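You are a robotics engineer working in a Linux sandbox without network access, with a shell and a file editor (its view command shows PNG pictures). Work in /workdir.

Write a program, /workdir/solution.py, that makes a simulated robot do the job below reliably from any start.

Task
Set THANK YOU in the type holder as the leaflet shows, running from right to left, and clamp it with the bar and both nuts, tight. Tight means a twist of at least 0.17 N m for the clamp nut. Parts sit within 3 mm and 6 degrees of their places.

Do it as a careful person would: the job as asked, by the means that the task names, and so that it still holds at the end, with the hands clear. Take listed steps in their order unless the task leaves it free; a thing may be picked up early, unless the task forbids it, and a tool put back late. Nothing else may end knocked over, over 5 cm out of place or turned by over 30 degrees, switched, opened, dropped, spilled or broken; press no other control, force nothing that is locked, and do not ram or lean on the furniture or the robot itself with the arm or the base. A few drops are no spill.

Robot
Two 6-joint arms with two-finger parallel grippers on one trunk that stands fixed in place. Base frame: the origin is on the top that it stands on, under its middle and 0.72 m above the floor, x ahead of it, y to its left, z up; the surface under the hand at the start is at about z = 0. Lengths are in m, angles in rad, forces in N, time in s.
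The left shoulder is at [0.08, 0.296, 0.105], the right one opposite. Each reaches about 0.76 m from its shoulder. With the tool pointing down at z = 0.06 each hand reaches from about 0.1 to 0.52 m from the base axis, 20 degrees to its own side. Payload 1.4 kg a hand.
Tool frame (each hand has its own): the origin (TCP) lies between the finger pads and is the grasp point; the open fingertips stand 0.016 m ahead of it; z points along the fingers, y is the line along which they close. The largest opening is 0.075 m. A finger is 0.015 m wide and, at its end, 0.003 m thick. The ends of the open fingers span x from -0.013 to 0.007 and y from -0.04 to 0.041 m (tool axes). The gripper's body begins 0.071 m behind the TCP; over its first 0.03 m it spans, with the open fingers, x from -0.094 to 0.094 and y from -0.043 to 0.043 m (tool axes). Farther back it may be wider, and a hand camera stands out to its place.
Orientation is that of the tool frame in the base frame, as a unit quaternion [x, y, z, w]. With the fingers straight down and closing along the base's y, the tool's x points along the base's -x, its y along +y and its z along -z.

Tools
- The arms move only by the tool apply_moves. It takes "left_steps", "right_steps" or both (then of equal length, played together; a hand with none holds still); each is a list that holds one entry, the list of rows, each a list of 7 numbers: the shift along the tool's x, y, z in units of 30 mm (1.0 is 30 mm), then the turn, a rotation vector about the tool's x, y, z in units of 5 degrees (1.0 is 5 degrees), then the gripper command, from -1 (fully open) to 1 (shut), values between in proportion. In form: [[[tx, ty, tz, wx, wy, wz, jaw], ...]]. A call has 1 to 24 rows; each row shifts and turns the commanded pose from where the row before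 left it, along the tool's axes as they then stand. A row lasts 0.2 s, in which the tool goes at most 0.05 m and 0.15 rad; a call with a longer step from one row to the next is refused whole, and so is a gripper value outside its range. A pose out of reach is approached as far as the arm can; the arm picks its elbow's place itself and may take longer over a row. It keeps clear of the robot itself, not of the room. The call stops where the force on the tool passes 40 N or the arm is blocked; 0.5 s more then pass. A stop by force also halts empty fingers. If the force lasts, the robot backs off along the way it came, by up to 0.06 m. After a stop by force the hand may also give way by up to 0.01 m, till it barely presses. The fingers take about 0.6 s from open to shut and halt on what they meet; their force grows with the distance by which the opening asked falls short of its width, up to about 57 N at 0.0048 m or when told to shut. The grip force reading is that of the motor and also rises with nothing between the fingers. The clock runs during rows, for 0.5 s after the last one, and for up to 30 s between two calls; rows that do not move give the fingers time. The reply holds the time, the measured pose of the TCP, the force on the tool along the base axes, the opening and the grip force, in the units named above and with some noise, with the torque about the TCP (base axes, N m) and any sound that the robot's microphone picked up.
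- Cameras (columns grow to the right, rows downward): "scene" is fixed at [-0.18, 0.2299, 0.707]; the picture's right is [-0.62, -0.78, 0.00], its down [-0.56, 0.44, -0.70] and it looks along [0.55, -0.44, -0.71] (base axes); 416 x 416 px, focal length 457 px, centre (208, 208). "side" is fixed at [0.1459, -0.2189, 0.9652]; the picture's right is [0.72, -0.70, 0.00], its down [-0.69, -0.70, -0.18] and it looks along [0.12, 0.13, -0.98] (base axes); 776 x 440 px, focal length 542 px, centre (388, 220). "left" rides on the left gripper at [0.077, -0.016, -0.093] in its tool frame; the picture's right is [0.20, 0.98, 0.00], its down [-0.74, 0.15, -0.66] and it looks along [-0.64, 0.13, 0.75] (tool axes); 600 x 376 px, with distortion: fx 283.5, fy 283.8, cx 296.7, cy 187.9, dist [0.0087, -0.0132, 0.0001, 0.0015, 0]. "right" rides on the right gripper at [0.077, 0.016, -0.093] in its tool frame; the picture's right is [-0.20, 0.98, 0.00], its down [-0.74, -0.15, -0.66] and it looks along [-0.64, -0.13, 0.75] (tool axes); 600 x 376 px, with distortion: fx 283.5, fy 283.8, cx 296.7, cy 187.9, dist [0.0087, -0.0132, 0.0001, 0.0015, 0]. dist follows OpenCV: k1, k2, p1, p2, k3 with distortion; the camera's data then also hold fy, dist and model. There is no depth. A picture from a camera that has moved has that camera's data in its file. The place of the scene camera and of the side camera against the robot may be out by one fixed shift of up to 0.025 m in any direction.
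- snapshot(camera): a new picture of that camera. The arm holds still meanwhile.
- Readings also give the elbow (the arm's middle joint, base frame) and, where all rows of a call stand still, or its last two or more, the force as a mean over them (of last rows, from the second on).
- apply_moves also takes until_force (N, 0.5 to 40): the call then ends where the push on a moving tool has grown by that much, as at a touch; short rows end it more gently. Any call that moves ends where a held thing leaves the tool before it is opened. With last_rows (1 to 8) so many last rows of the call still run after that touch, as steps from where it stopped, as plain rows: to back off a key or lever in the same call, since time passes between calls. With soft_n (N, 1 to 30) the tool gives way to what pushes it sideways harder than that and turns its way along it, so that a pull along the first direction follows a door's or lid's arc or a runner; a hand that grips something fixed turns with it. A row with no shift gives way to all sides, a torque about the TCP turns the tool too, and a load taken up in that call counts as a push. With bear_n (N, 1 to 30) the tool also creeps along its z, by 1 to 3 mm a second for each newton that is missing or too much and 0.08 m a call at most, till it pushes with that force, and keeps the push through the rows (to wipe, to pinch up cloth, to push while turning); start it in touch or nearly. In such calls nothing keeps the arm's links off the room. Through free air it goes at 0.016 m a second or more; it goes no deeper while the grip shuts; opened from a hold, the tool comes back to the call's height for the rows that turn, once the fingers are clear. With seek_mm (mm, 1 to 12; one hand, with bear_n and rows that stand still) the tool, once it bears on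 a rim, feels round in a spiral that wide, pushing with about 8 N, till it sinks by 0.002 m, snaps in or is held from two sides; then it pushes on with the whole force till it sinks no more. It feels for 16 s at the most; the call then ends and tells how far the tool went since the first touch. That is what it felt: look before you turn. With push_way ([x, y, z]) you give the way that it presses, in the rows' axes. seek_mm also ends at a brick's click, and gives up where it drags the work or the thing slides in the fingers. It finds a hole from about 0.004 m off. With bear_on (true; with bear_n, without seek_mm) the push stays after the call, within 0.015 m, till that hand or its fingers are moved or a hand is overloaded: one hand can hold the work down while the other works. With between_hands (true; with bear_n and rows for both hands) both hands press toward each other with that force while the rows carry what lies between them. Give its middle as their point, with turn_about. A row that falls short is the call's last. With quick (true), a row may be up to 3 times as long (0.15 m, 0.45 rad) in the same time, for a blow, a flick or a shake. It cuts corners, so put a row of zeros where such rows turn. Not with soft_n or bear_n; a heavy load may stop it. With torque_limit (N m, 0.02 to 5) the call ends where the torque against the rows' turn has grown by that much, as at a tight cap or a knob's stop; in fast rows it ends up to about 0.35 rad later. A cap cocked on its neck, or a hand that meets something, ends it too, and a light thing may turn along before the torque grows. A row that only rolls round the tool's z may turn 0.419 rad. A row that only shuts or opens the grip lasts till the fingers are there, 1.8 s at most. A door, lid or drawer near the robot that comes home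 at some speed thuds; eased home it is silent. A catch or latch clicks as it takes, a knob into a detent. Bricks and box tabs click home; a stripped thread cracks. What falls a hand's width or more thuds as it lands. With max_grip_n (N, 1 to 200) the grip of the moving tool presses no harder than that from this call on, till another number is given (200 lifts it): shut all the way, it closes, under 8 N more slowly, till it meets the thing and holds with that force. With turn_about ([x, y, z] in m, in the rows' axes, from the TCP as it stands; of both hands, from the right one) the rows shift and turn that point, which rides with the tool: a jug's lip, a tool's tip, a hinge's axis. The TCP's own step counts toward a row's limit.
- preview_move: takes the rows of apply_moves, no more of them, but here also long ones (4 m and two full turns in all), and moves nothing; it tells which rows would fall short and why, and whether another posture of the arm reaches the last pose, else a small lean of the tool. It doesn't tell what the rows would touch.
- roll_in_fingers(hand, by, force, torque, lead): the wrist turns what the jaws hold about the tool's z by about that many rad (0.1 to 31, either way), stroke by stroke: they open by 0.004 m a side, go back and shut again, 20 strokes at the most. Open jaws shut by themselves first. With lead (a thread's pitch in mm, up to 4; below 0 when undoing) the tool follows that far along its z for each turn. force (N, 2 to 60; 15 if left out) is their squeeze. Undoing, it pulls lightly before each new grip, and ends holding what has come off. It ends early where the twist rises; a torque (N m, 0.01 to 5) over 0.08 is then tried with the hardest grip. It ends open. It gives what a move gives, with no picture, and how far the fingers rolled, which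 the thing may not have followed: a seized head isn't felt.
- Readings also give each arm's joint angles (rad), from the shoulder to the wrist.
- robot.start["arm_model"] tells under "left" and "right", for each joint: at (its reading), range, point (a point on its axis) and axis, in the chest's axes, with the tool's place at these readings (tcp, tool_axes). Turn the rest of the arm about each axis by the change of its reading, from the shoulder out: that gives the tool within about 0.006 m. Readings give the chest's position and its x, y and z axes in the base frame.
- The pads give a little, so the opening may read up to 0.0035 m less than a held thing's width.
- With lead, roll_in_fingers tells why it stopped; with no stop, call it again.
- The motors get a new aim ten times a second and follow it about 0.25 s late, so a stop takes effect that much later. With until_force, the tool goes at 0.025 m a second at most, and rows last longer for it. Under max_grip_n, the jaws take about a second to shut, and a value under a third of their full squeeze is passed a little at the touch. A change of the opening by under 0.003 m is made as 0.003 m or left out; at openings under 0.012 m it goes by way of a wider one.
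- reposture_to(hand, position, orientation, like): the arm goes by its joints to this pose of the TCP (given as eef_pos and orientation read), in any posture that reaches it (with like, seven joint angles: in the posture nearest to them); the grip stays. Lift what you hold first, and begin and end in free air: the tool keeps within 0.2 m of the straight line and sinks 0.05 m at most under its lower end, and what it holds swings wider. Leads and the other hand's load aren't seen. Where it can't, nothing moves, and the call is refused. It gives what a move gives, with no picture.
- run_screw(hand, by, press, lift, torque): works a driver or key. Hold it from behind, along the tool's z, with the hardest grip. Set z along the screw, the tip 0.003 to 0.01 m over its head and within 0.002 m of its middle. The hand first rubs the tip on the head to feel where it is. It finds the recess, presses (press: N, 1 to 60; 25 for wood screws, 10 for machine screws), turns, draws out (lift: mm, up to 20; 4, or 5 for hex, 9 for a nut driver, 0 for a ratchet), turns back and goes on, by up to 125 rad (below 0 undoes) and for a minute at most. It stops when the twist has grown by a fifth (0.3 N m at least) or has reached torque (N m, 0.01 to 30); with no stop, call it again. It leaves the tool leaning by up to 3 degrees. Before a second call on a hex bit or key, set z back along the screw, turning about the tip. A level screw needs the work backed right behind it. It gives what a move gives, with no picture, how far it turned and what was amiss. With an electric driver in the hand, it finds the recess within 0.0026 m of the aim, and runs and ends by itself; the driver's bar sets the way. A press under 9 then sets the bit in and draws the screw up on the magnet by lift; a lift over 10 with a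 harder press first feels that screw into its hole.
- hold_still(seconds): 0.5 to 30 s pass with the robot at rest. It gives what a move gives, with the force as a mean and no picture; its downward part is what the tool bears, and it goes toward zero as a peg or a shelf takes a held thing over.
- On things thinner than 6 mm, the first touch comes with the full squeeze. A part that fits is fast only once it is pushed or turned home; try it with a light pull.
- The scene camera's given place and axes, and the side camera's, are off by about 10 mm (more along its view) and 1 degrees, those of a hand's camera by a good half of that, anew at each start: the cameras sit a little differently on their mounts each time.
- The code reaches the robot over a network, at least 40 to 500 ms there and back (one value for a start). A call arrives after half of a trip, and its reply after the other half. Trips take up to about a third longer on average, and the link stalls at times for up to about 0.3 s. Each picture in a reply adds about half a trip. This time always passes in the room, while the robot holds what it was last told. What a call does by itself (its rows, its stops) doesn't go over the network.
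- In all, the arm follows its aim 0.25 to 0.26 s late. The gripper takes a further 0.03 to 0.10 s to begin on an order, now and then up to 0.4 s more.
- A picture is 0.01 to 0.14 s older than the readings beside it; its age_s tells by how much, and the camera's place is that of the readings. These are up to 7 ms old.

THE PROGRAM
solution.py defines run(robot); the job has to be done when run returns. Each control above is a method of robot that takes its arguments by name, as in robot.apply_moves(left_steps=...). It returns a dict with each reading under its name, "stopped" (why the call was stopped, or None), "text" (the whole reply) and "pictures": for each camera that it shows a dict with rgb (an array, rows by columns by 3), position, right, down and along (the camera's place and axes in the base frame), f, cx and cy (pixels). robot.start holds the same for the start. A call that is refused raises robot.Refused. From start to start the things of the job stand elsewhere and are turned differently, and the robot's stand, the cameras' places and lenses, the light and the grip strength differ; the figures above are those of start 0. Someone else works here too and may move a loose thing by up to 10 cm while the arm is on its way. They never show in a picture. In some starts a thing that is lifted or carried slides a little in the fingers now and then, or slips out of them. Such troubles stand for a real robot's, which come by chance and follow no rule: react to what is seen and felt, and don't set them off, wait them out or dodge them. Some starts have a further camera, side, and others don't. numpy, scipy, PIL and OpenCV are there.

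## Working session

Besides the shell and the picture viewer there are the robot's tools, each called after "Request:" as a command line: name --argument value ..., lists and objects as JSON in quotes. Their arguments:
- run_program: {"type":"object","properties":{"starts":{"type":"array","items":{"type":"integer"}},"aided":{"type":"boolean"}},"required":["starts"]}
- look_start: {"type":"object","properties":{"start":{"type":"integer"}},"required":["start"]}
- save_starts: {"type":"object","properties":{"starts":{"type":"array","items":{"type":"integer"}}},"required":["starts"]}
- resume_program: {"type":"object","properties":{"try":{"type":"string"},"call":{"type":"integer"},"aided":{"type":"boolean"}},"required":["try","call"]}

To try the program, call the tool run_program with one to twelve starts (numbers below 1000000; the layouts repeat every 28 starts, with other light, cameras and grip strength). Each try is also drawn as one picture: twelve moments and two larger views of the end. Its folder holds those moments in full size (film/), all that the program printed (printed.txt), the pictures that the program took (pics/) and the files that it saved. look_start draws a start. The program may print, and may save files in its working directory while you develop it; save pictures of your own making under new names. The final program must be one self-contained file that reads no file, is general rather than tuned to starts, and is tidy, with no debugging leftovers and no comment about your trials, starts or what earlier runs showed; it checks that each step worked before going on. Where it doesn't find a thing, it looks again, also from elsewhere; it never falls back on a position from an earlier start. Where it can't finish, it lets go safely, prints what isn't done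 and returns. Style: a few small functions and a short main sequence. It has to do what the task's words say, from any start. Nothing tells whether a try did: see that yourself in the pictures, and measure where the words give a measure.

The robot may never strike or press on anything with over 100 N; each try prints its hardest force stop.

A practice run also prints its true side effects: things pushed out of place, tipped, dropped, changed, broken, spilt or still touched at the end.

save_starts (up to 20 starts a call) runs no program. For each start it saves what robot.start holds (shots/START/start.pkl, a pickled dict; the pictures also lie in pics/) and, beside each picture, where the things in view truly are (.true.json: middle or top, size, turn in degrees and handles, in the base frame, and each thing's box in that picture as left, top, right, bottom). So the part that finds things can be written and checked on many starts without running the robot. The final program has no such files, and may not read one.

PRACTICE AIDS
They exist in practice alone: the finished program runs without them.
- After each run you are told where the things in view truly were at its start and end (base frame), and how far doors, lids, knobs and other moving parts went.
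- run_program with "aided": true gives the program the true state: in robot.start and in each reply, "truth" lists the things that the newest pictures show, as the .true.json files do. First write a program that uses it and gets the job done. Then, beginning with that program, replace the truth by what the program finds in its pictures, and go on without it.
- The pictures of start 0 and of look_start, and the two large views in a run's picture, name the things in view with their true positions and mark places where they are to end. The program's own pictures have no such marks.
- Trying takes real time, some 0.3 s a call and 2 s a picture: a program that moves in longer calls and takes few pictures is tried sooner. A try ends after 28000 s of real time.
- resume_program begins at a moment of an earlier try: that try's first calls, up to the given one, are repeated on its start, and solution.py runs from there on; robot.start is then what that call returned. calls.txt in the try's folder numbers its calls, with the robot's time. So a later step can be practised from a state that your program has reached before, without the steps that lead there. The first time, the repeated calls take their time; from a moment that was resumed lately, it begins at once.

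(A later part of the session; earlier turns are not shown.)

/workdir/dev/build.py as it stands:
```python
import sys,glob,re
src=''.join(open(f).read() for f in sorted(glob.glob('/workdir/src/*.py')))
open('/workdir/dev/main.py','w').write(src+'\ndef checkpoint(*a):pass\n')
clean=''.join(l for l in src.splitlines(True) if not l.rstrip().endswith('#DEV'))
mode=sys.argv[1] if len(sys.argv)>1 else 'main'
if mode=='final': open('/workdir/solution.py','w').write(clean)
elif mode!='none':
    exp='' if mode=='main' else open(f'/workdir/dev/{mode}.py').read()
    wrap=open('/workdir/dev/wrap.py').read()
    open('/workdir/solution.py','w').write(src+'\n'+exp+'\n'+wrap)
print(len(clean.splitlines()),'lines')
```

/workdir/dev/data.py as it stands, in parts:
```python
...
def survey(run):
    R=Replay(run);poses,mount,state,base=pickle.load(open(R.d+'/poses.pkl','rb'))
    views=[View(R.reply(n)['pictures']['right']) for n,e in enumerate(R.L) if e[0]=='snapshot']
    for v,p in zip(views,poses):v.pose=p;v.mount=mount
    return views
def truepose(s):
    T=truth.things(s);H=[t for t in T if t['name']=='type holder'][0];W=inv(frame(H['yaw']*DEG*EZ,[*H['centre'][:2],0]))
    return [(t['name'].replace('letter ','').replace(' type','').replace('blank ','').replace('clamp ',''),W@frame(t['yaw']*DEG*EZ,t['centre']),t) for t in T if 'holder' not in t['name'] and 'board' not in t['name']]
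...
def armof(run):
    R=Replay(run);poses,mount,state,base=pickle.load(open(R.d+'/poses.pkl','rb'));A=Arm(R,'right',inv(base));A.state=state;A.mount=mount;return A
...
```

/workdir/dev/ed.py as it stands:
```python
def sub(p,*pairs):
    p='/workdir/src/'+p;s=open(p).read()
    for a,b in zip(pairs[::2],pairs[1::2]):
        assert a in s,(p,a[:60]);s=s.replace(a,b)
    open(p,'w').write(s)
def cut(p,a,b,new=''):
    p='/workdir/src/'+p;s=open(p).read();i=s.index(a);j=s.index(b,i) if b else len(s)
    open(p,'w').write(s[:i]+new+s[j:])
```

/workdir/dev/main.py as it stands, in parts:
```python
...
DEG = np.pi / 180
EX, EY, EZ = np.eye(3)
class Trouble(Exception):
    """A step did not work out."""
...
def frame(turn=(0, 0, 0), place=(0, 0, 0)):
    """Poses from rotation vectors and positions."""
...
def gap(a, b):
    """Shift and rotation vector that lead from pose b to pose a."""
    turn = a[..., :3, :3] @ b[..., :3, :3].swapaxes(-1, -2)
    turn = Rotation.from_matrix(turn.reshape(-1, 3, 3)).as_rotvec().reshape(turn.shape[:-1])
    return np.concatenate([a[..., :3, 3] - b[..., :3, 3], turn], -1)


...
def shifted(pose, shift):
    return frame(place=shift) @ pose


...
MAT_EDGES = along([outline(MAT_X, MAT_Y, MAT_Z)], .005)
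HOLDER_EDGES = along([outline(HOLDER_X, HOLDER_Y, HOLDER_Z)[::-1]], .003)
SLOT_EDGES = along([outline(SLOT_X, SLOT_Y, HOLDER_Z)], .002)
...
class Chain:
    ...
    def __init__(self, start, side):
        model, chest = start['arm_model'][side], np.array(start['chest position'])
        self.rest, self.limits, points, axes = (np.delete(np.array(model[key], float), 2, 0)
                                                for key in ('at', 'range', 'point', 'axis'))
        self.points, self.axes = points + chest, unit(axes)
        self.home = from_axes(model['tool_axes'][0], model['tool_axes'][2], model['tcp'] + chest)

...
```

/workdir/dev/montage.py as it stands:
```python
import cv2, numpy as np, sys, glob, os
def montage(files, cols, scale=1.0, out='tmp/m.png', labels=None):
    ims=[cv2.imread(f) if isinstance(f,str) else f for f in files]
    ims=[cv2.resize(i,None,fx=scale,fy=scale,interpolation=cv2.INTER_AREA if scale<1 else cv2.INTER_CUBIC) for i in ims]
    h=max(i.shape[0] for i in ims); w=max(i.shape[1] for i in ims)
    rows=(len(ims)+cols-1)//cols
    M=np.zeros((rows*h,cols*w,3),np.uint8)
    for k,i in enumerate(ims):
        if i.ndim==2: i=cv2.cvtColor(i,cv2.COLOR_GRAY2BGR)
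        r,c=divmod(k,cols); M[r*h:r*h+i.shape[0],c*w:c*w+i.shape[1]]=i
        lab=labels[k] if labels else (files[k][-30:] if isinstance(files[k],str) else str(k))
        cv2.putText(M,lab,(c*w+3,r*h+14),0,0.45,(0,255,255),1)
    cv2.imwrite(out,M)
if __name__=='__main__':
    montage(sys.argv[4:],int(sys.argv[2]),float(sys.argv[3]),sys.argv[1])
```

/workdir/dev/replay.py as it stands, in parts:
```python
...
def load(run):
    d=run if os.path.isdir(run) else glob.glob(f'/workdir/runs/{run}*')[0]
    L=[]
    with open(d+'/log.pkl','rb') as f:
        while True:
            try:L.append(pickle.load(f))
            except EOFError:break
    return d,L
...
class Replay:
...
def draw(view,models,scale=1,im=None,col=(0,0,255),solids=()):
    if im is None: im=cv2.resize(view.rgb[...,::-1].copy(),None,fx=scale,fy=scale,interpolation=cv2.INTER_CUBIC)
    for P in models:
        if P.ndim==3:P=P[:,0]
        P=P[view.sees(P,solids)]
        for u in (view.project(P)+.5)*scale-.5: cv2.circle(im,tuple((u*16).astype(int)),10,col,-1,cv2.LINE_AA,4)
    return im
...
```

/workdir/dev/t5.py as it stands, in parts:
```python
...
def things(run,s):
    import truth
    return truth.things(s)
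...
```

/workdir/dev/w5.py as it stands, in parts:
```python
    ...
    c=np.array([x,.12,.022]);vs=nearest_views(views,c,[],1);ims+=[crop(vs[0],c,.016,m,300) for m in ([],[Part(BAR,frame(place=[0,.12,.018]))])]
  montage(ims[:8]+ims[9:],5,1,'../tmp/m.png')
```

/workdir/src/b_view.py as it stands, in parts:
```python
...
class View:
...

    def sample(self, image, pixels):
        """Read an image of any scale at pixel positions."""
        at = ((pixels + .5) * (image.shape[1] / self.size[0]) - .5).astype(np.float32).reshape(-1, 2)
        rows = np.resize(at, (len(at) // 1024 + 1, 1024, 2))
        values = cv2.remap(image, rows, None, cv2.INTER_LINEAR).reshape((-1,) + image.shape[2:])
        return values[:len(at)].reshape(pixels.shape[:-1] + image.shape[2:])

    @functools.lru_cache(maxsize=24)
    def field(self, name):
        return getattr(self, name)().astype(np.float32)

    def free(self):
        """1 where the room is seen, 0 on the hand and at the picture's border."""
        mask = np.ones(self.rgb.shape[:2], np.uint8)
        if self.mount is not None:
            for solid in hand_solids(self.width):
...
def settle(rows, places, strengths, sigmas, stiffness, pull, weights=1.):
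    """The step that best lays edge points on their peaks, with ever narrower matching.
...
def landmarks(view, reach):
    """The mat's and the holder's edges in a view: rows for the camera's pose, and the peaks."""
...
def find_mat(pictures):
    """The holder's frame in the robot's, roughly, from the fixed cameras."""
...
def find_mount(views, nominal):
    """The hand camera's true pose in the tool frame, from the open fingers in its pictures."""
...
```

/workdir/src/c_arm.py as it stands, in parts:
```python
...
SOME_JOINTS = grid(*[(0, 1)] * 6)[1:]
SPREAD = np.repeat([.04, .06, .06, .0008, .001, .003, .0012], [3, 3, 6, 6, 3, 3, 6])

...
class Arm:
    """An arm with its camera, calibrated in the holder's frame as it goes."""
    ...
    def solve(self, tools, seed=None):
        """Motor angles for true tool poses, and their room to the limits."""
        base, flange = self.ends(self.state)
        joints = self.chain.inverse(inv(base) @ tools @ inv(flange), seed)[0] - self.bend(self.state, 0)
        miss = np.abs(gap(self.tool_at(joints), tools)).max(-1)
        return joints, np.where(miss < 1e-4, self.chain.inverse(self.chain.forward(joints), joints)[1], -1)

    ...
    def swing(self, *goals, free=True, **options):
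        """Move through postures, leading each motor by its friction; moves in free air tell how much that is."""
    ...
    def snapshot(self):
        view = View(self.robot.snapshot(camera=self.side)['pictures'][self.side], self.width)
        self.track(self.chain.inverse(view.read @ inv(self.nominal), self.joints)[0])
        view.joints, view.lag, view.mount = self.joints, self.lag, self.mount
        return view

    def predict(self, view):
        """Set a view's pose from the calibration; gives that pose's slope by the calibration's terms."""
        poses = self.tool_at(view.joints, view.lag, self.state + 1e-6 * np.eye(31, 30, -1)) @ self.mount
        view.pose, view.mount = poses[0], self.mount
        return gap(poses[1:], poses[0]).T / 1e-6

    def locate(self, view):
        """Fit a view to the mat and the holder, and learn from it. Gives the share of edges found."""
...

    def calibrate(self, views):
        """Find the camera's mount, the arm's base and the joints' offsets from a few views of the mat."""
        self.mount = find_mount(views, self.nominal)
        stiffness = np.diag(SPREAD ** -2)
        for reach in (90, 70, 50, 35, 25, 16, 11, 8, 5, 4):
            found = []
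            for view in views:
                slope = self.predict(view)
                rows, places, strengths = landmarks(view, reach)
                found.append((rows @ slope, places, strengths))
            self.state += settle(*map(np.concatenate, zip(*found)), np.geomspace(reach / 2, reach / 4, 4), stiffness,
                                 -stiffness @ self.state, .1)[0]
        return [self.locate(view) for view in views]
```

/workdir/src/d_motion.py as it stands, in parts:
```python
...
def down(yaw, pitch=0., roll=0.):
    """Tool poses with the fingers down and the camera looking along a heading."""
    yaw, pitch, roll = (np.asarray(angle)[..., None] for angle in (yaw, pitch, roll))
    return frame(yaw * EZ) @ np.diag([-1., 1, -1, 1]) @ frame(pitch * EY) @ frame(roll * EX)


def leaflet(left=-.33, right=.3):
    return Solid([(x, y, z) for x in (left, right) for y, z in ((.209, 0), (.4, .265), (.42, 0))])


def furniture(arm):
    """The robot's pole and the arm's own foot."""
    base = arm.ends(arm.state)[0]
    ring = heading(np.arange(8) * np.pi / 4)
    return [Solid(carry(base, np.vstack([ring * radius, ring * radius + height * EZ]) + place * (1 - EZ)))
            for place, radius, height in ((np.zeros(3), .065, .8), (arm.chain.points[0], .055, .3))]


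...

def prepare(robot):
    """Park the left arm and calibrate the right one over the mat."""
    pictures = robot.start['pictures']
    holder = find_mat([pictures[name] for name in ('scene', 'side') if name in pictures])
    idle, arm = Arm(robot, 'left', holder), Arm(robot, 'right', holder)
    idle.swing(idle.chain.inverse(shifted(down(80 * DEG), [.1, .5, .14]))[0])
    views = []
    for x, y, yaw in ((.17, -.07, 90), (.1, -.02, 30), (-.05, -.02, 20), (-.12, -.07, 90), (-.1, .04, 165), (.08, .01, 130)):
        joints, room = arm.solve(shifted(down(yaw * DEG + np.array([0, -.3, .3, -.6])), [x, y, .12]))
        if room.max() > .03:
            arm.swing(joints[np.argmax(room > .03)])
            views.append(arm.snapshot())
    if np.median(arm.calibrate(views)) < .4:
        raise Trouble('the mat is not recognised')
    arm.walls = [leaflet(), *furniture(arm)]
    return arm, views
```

View /workdir/runs/027_start8/film.png

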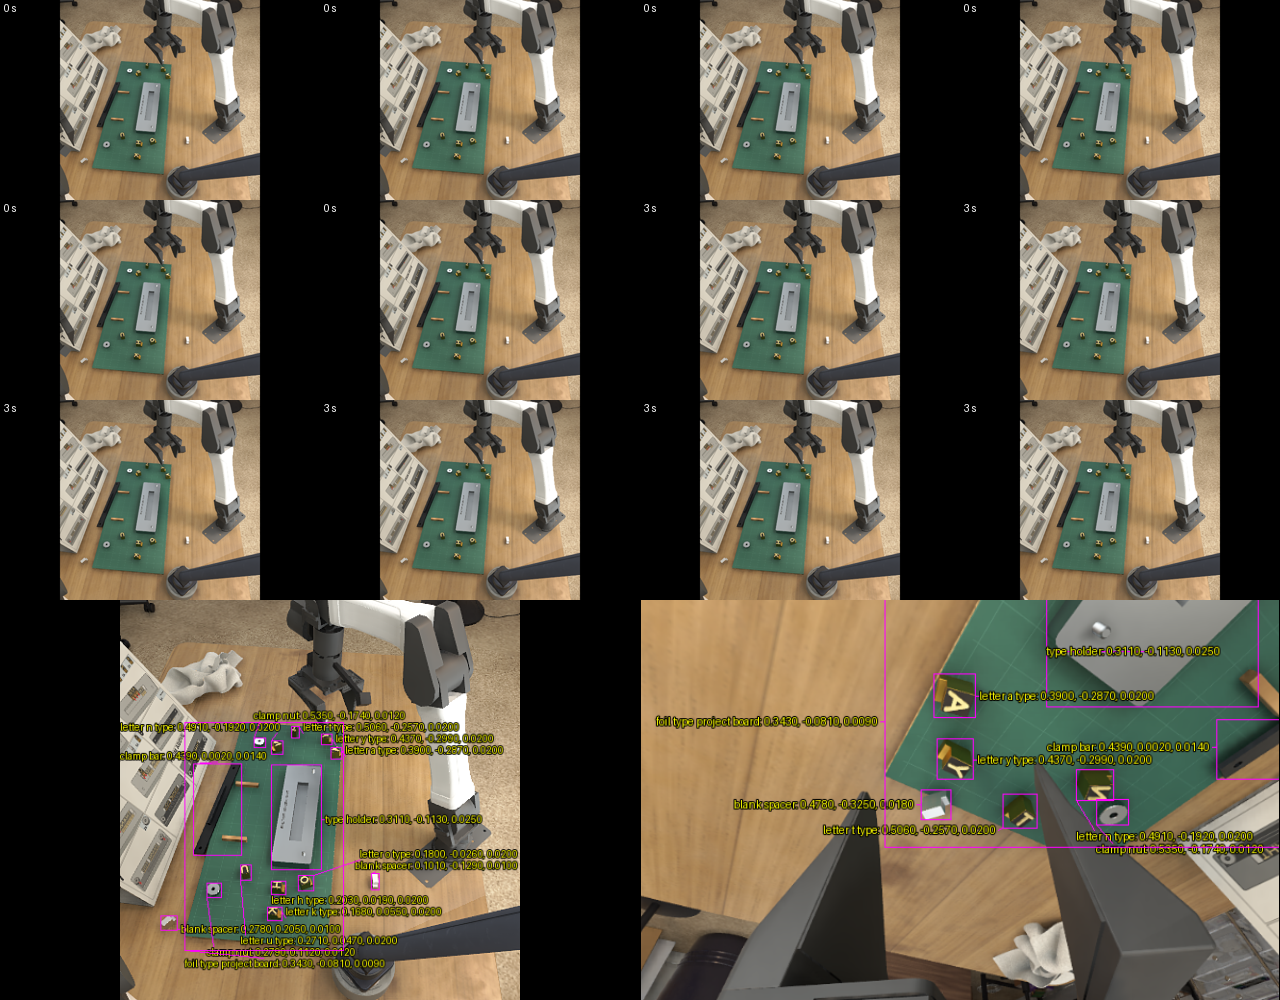

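```bash
cd /workdir && python3 dev/build.py none && cd dev && cat > w1.py <<'EOF'
from data import *
R=Replay(sys.argv[1]);print(R.start['arm_model']['left']['range'])
s=int(sys.argv[1].split('start')[1]);H=[t for t in truth.things(s) if t['name']=='type holder'][0];W=frame(H['yaw']*DEG*EZ,[*H['centre'][:2],0])
holder=find_mat([R.start['pictures'][n] for n in('scene','side')]);print('mat',gap(holder,W)*np.repeat([1000,57.3],3))
vs=survey(sys.argv[1]);A=armof(sys.argv[1]);print(A.state.reshape(5,6)*np.array([[1000]*3+[57.3]*3,[57.3]*6,[57.3]*6,[1000]*3+[57.3]*3,[57.3]*6]));print(gap(A.mount,A.nominal)*np.repeat([1000,57.3],3))
montage([draw(v,[MAT_EDGES,HOLDER_EDGES,SLOT_EDGES]) for v in vs[:9]],3,.8,'../tmp/m.png')
EOF
python3 w1.py 027_start17
```

```text
1332 lines
[[-2.58309, 3.01942], [-1.53589, 2.05949], [0.0, 0.0], [0.03491, 3.05433], [-1.53589, 1.53589], [0.03491, 3.10669], [-2.05949, 2.05949]]
mat [ 5. 15.  0.  0.  0.  1.]
[[ 13.27  35.1  -40.49  -0.41  -0.57   1.36]
 [ -0.47  -2.05  -4.79  12.83   1.44  -1.84]
 [ -0.06  -0.04  -0.    -0.01   0.2   -0.05]
 [ -0.56  -0.47   0.47  -0.38  -0.12   0.01]
 [  0.02  -0.02   0.01   0.02  -0.02  -0.03]]
[-1.76  0.05  1.89 -0.26  0.13 -0.01]
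```

View /workdir/tmp/m.png

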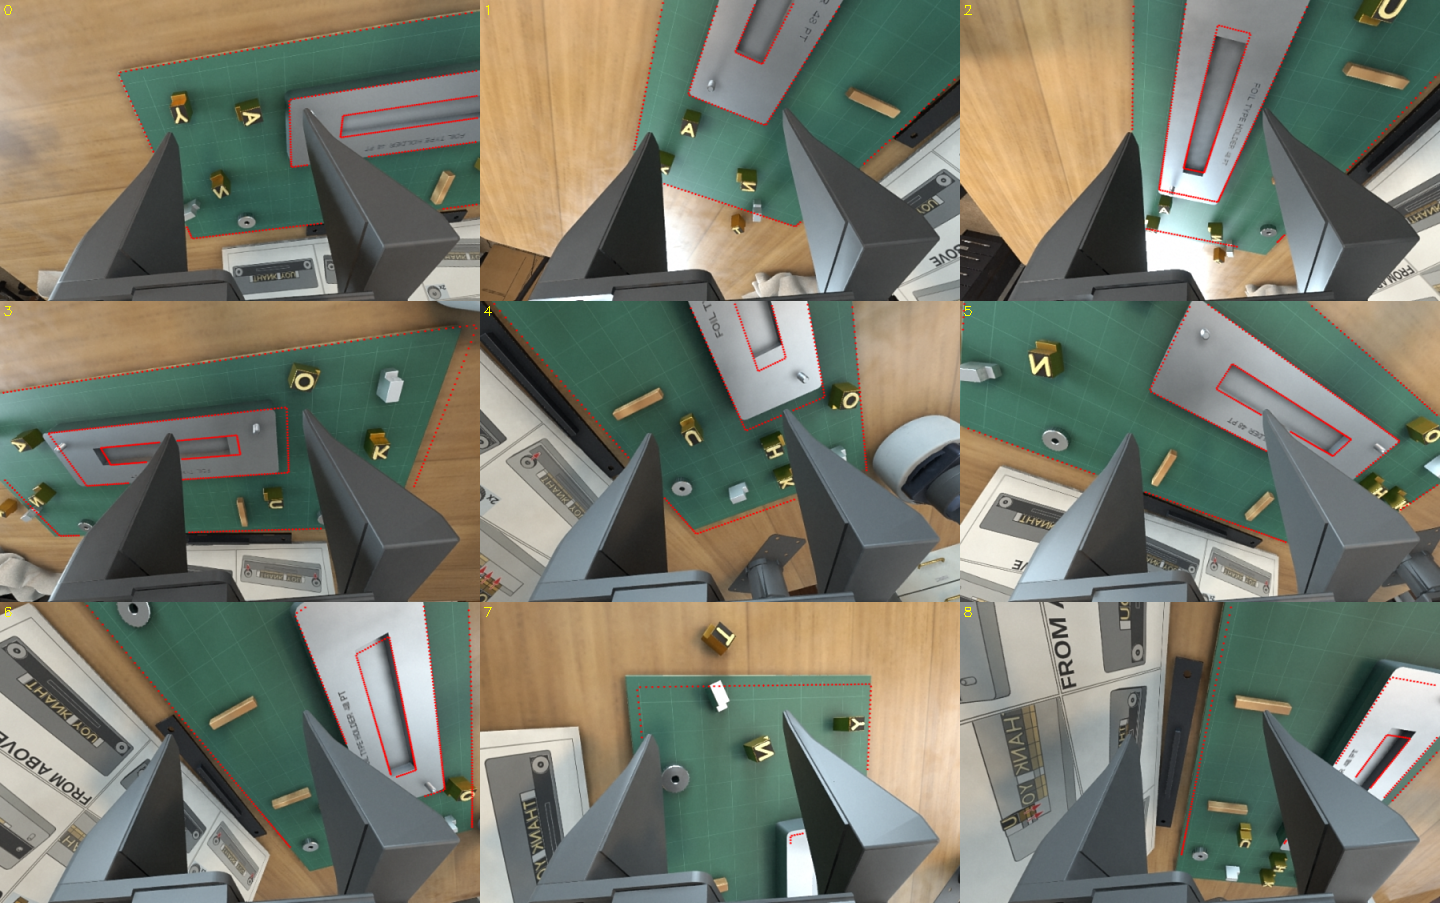

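```bash
cd /workdir/dev && cat > w1.py <<'EOF'
from data import *
for d in sorted(glob.glob('../runs/*/poses.pkl')):
    poses,mount,state,base=pickle.load(open(d,'rb'));print(d[8:-10].ljust(12),state[:3]*1000,state[3:6]*57.3,state[6:12]*57.3)
EOF
python3 w1.py
```

```text
011_start0   [ 15.31 -17.72  -2.46] [ 0.48 -0.4   2.62] [1.   0.32 0.17 0.67 1.9  2.9 ]
011_start2   [10.47 -7.8  -5.1 ] [ 1.26 -0.17  0.51] [ 0.8   1.07 -0.45 -1.62 -2.47 -1.57]
012_start12  [13.8  19.66 -5.51] [ 0.68 -0.96  1.09] [-0.52  0.82  0.59  3.18 -1.5   0.44]
012_start13  [-20.08  -7.59   4.66] [ 0.23 -0.54  0.69] [ 0.09  0.54  1.1  -5.44 -0.94 -3.37]
012_start15  [ 19.72 -14.7   -3.81] [ 0.66 -0.47  0.78] [0.58 0.37 0.07 0.23 1.38 0.37]
012_start23  [10.01  5.44 -4.95] [ 0.38 -0.65  0.31] [ 0.46  0.33  0.54  1.75 -1.31 -2.16]
012_start26  [-12.34  14.68  -8.21] [ 0.64 -0.84  0.29] [-0.56  0.66  0.08  3.97  2.84  0.9 ]
012_start27  [ -5.   -26.92  -1.12] [ 0.36 -0.41 -0.97] [-0.09  0.33  0.16 -2.9   0.4  -0.16]
012_start4   [ 0.68 11.33 -8.84] [ 0.58 -0.5   0.37] [-0.85  0.76 -0.9   4.4   1.44 -1.01]
012_start5   [ -9.98 -17.51  -1.59] [ 0.14 -0.3  -0.77] [-0.96  0.19 -0.33 -4.16 -1.82  4.19]
027_start1   [-1.92  4.96 -7.61] [ 0.81 -1.43 -0.33] [-0.87  1.13  0.19  2.78 -1.52 -0.68]
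027_start10  [23.69  4.42 -7.68] [ 0.43 -0.5   1.14] [ 0.97  0.41 -0.67  2.39 -3.   -2.78]
027_start14  [21.25 -2.7  -3.86] [ 0.28 -0.51  1.2 ] [ 0.    0.27  0.83  2.26  0.69 -0.42]
027_start16  [-17.58 -22.41  -4.32] [ 0.79 -0.9   0.44] [ 0.55  1.02 -0.54 -1.81 -0.13  0.85]
027_start17  [ 13.27  35.1  -40.49] [-0.41 -0.57  1.36] [-0.47 -2.05 -4.79 12.83  1.44 -1.84]
027_start3   [ 1.78 -2.87 -2.36] [ 0.73 -0.79 -0.21] [ 0.6   1.16 -0.41 -0.96 -2.01 -1.1 ]
027_start6   [13.52 -3.79 -3.91] [ 0.91 -0.94  2.19] [0.91 0.98 0.23 0.13 1.04 3.4 ]
027_start9   [-21.9   -2.64  -0.93] [ 0.28 -0.04 -1.03] [ 0.81  0.36 -0.57 -1.55  3.41 -1.64]
```

```bash
cd /workdir/dev && python3 - <<'EOF'
from ed import *
sub('c_arm.py','SPREAD = np.repeat([.04, .06, .06, .0008, .001, .003, .0012], [3, 3, 6, 6, 3, 3, 6])',
'SPREAD = np.repeat([.025, .008, .015, .03, .02, .06, .0008, .001, .003, .0012], [2, 1, 2, 1, 3, 3, 6, 3, 3, 6])')
cut('c_arm.py','    def calibrate(self','\0' if 0 else None,'''    def anneal(self, views, state):
        """Fit the calibration to some views, from a first guess. Gives the share of edges found, and the result."""
        stiffness, self.state = np.diag(SPREAD ** -2), state
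        for reach in (90, 70, 50, 35, 25, 16, 11, 8, 5, 4):
            found = []
            for view in views:
                slope = self.predict(view)
                rows, places, strengths = landmarks(view, reach)
                found.append((rows @ slope, places, strengths))
            step, _, support = settle(*map(np.concatenate, zip(*found)), np.geomspace(reach / 2, reach / 4, 4), stiffness,
                                      -stiffness @ self.state, .1)
            self.state = self.state + step
        return support.mean(), self.state

    def calibrate(self, views):
        """Find the camera's mount, the arm's base and the joints' offsets from a few views of the mat."""
        self.mount = find_mount(views, self.nominal)
        guesses = np.vstack([np.zeros(30), *[side * np.diag(SPREAD)[[0, 1, 9]] for side in (1, -1)]])
        fits = [self.anneal(views, guess) for guess in guesses]
        print(np.array([fit[0] for fit in fits]))  #DEV
        self.state = max(fits, key=lambda fit: fit[0])[1]
        if np.median([self.locate(view) for view in views]) < .5:
            raise Trouble('the mat is not recognised')
''')
cut('d_motion.py','def prepare(robot)',None,'''def park(arm):
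    """Lean the idle arm back, so that its hand clears the leaflet, and turn it away."""
    arm.swing(*[np.r_[turn, lean, arm.joints[2:]] for turn, lean in ((arm.joints[0], -.8), (-.8, -.8), (-1.4, -.3))])


def prepare(robot):
    """Park the left arm and calibrate the right one over the mat."""
    pictures = robot.start['pictures']
    holder = find_mat([pictures[name] for name in ('scene', 'side') if name in pictures])
    park(Arm(robot, 'left', holder))
    arm, views = Arm(robot, 'right', holder), []
    for x, y, yaw in ((.17, -.07, 90), (.1, -.02, 30), (-.05, -.02, 20), (-.12, -.07, 90), (-.1, .04, 165), (.08, .01, 130)):
        joints, room = arm.solve(shifted(down(yaw * DEG + np.array([0, -.3, .3, -.6])), [x, y, .12]))
        with contextlib.suppress(Trouble):
            if room.max() > .03:
                arm.swing(joints[np.argmax(room > .03)])
                views.append(arm.snapshot())
    arm.calibrate(views)
    arm.walls = [leaflet(), *furniture(arm)]
    return arm, views
''')
sub('b_view.py','maxsize=24','maxsize=40')
EOF
python3 build.py none; cat > w1.py <<'EOF'
from data import *
for d in sorted(glob.glob('../runs/*/poses.pkl'))[int(sys.argv[1])::2]:
  R=Replay(d[8:-10]);poses,mount,state,base=pickle.load(open(d,'rb'))
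  for cams in (('scene',),):
    t=time.time();holder=find_mat([R.start['pictures'][n] for n in cams]);A=Arm(R,'right',holder);views=[]
    for n in [n for n,e in enumerate(R.L) if e[0]=='snapshot'][:6]:
        R.n=n-1;views.append(A.snapshot())
    print(d[8:-10],end=' ')
    try:A.calibrate(views)
    except Trouble as e:print(e)
    print('    ',A.state[:3]*1000,A.state[6:12]*57.3,np.abs(gap(views[-1].pose,poses[5]))[:3].max()*1000//.1/10,round(time.time()-t))
EOF
python3 w1.py 0 > ../tmp/a.txt & python3 w1.py 1 > ../tmp/b.txt; wait; cat ../tmp/a.txt ../tmp/b.txt | paste - -
```

```text
1345 lines
011_start0 [0.79 0.79 0.79 0.79 0.79 0.79 0.79]	     [ 9.95  4.78 -1.36] [ 0.42  0.34 -0.04  0.89  1.94  3.04] 0.0 9
012_start12 [0.76 0.76 0.76 0.76 0.76 0.76 0.76]	     [ 1.12 22.48  1.13] [ 0.01  0.98  1.41  2.17 -1.5   0.42] 0.0 8
012_start15 [0.76 0.76 0.76 0.76 0.76 0.76 0.76]	     [ 19.11 -15.69   2.71] [ 0.47  0.38  0.98 -0.75  1.42  0.52] 0.0 9
012_start26 [0.81 0.81 0.81 0.81 0.81 0.81 0.81]	     [-10.69  17.39  -2.07] [-0.15  0.71  1.06  2.85  2.76  0.9 ] 0.1 8
012_start4 [0.8 0.8 0.8 0.8 0.8 0.8 0.8]	     [9.64 7.27 1.69] [-0.25  0.86  0.72  2.56  1.51 -0.93] 0.1 8
027_start1 [0.8 0.8 0.8 0.8 0.8 0.8 0.8]	     [ 1.64 -2.02 -0.27] [-0.    0.54  0.53  1.08 -2.95 -2.87] 28.2 7
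027_start14 [0.77 0.77 0.77 0.77 0.77 0.77 0.77]	     [15.94 -5.   -3.81] [-0.26  0.23 -0.04  3.14  0.89 -0.28] 0.0 8
027_start17 [0.79 0.79 0.79 0.79 0.79 0.79 0.79]	     [ 9.87 29.14 -8.34] [ 0.13 -0.05 -0.47  6.4   1.54 -1.65] 1.0 9
027_start6 [0.79 0.79 0.79 0.79 0.79 0.79 0.79]	     [-5.4  -7.77 -2.38] [ 0.46  0.92 -0.2   0.67  1.22  3.6 ] 0.0 8
011_start2 [0.76 0.76 0.76 0.76 0.76 0.76 0.76]	     [ 20.84 -18.82  -1.56] [ 0.57  0.97  0.04 -2.04 -2.52 -1.56] 0.0 8
012_start13 [0.78 0.78 0.78 0.78 0.78 0.78 0.78]	     [-23.73   1.33   0.07] [-0.23  0.56 -0.3  -4.   -0.9  -3.09] 0.0 7
012_start23 [0.71 0.71 0.71 0.71 0.71 0.71 0.71]	     [23.47  3.72 -1.98] [ 0.11  0.52  0.45  1.69 -1.27 -2.11] 0.0 9
012_start27 [0.69 0.69 0.69 0.69 0.69 0.69 0.69]	     [  4.5  -29.94   0.74] [ 0.45  0.19  0.1  -2.72  0.5   0.04] 0.0 8
012_start5 [0.68 0.68 0.68 0.68 0.68 0.68 0.68]	     [  5.45 -31.09   1.88] [ 0.26  0.24 -0.22 -4.31 -1.77  4.31] 0.0 8
027_start10 [0.8 0.8 0.8 0.8 0.8 0.8 0.8]	     [ 1.64 -2.02 -0.27] [-0.    0.54  0.53  1.08 -2.95 -2.87] 0.0 8
027_start16 [0.74 0.74 0.74 0.74 0.74 0.74 0.74]	     [-30.39 -22.82  -1.52] [ 0.    1.08 -0.44 -2.02 -0.07  0.95] 0.0 8
027_start3 [0.74 0.74 0.74 0.74 0.74 0.74 0.74]	     [ 0.66 -3.97  0.07] [ 0.16  0.99  0.02 -1.25 -2.01 -1.04] 0.1 9
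027_start9 [0.81 0.81 0.81 0.81 0.81 0.81 0.81]	     [-24.43 -20.16   1.82] [ 0.82  0.47 -0.54 -1.62  3.46 -1.5 ] 0.0 7
```

```bash
cd /workdir && sed -i "s|d=run if os.path.isdir(run) else glob.glob(f'/workdir/runs/{run}\*')\[0\]|d=run if os.path.isdir(run) else sorted(glob.glob(f'/workdir/runs/{run}*'),key=len)[0]|" dev/replay.py && grep -n "key=len" dev/replay.py; python3 dev/build.py exp2
```

```text
4:    d=run if os.path.isdir(run) else sorted(glob.glob(f'/workdir/runs/{run}*'),key=len)[0]
1345 lines
```

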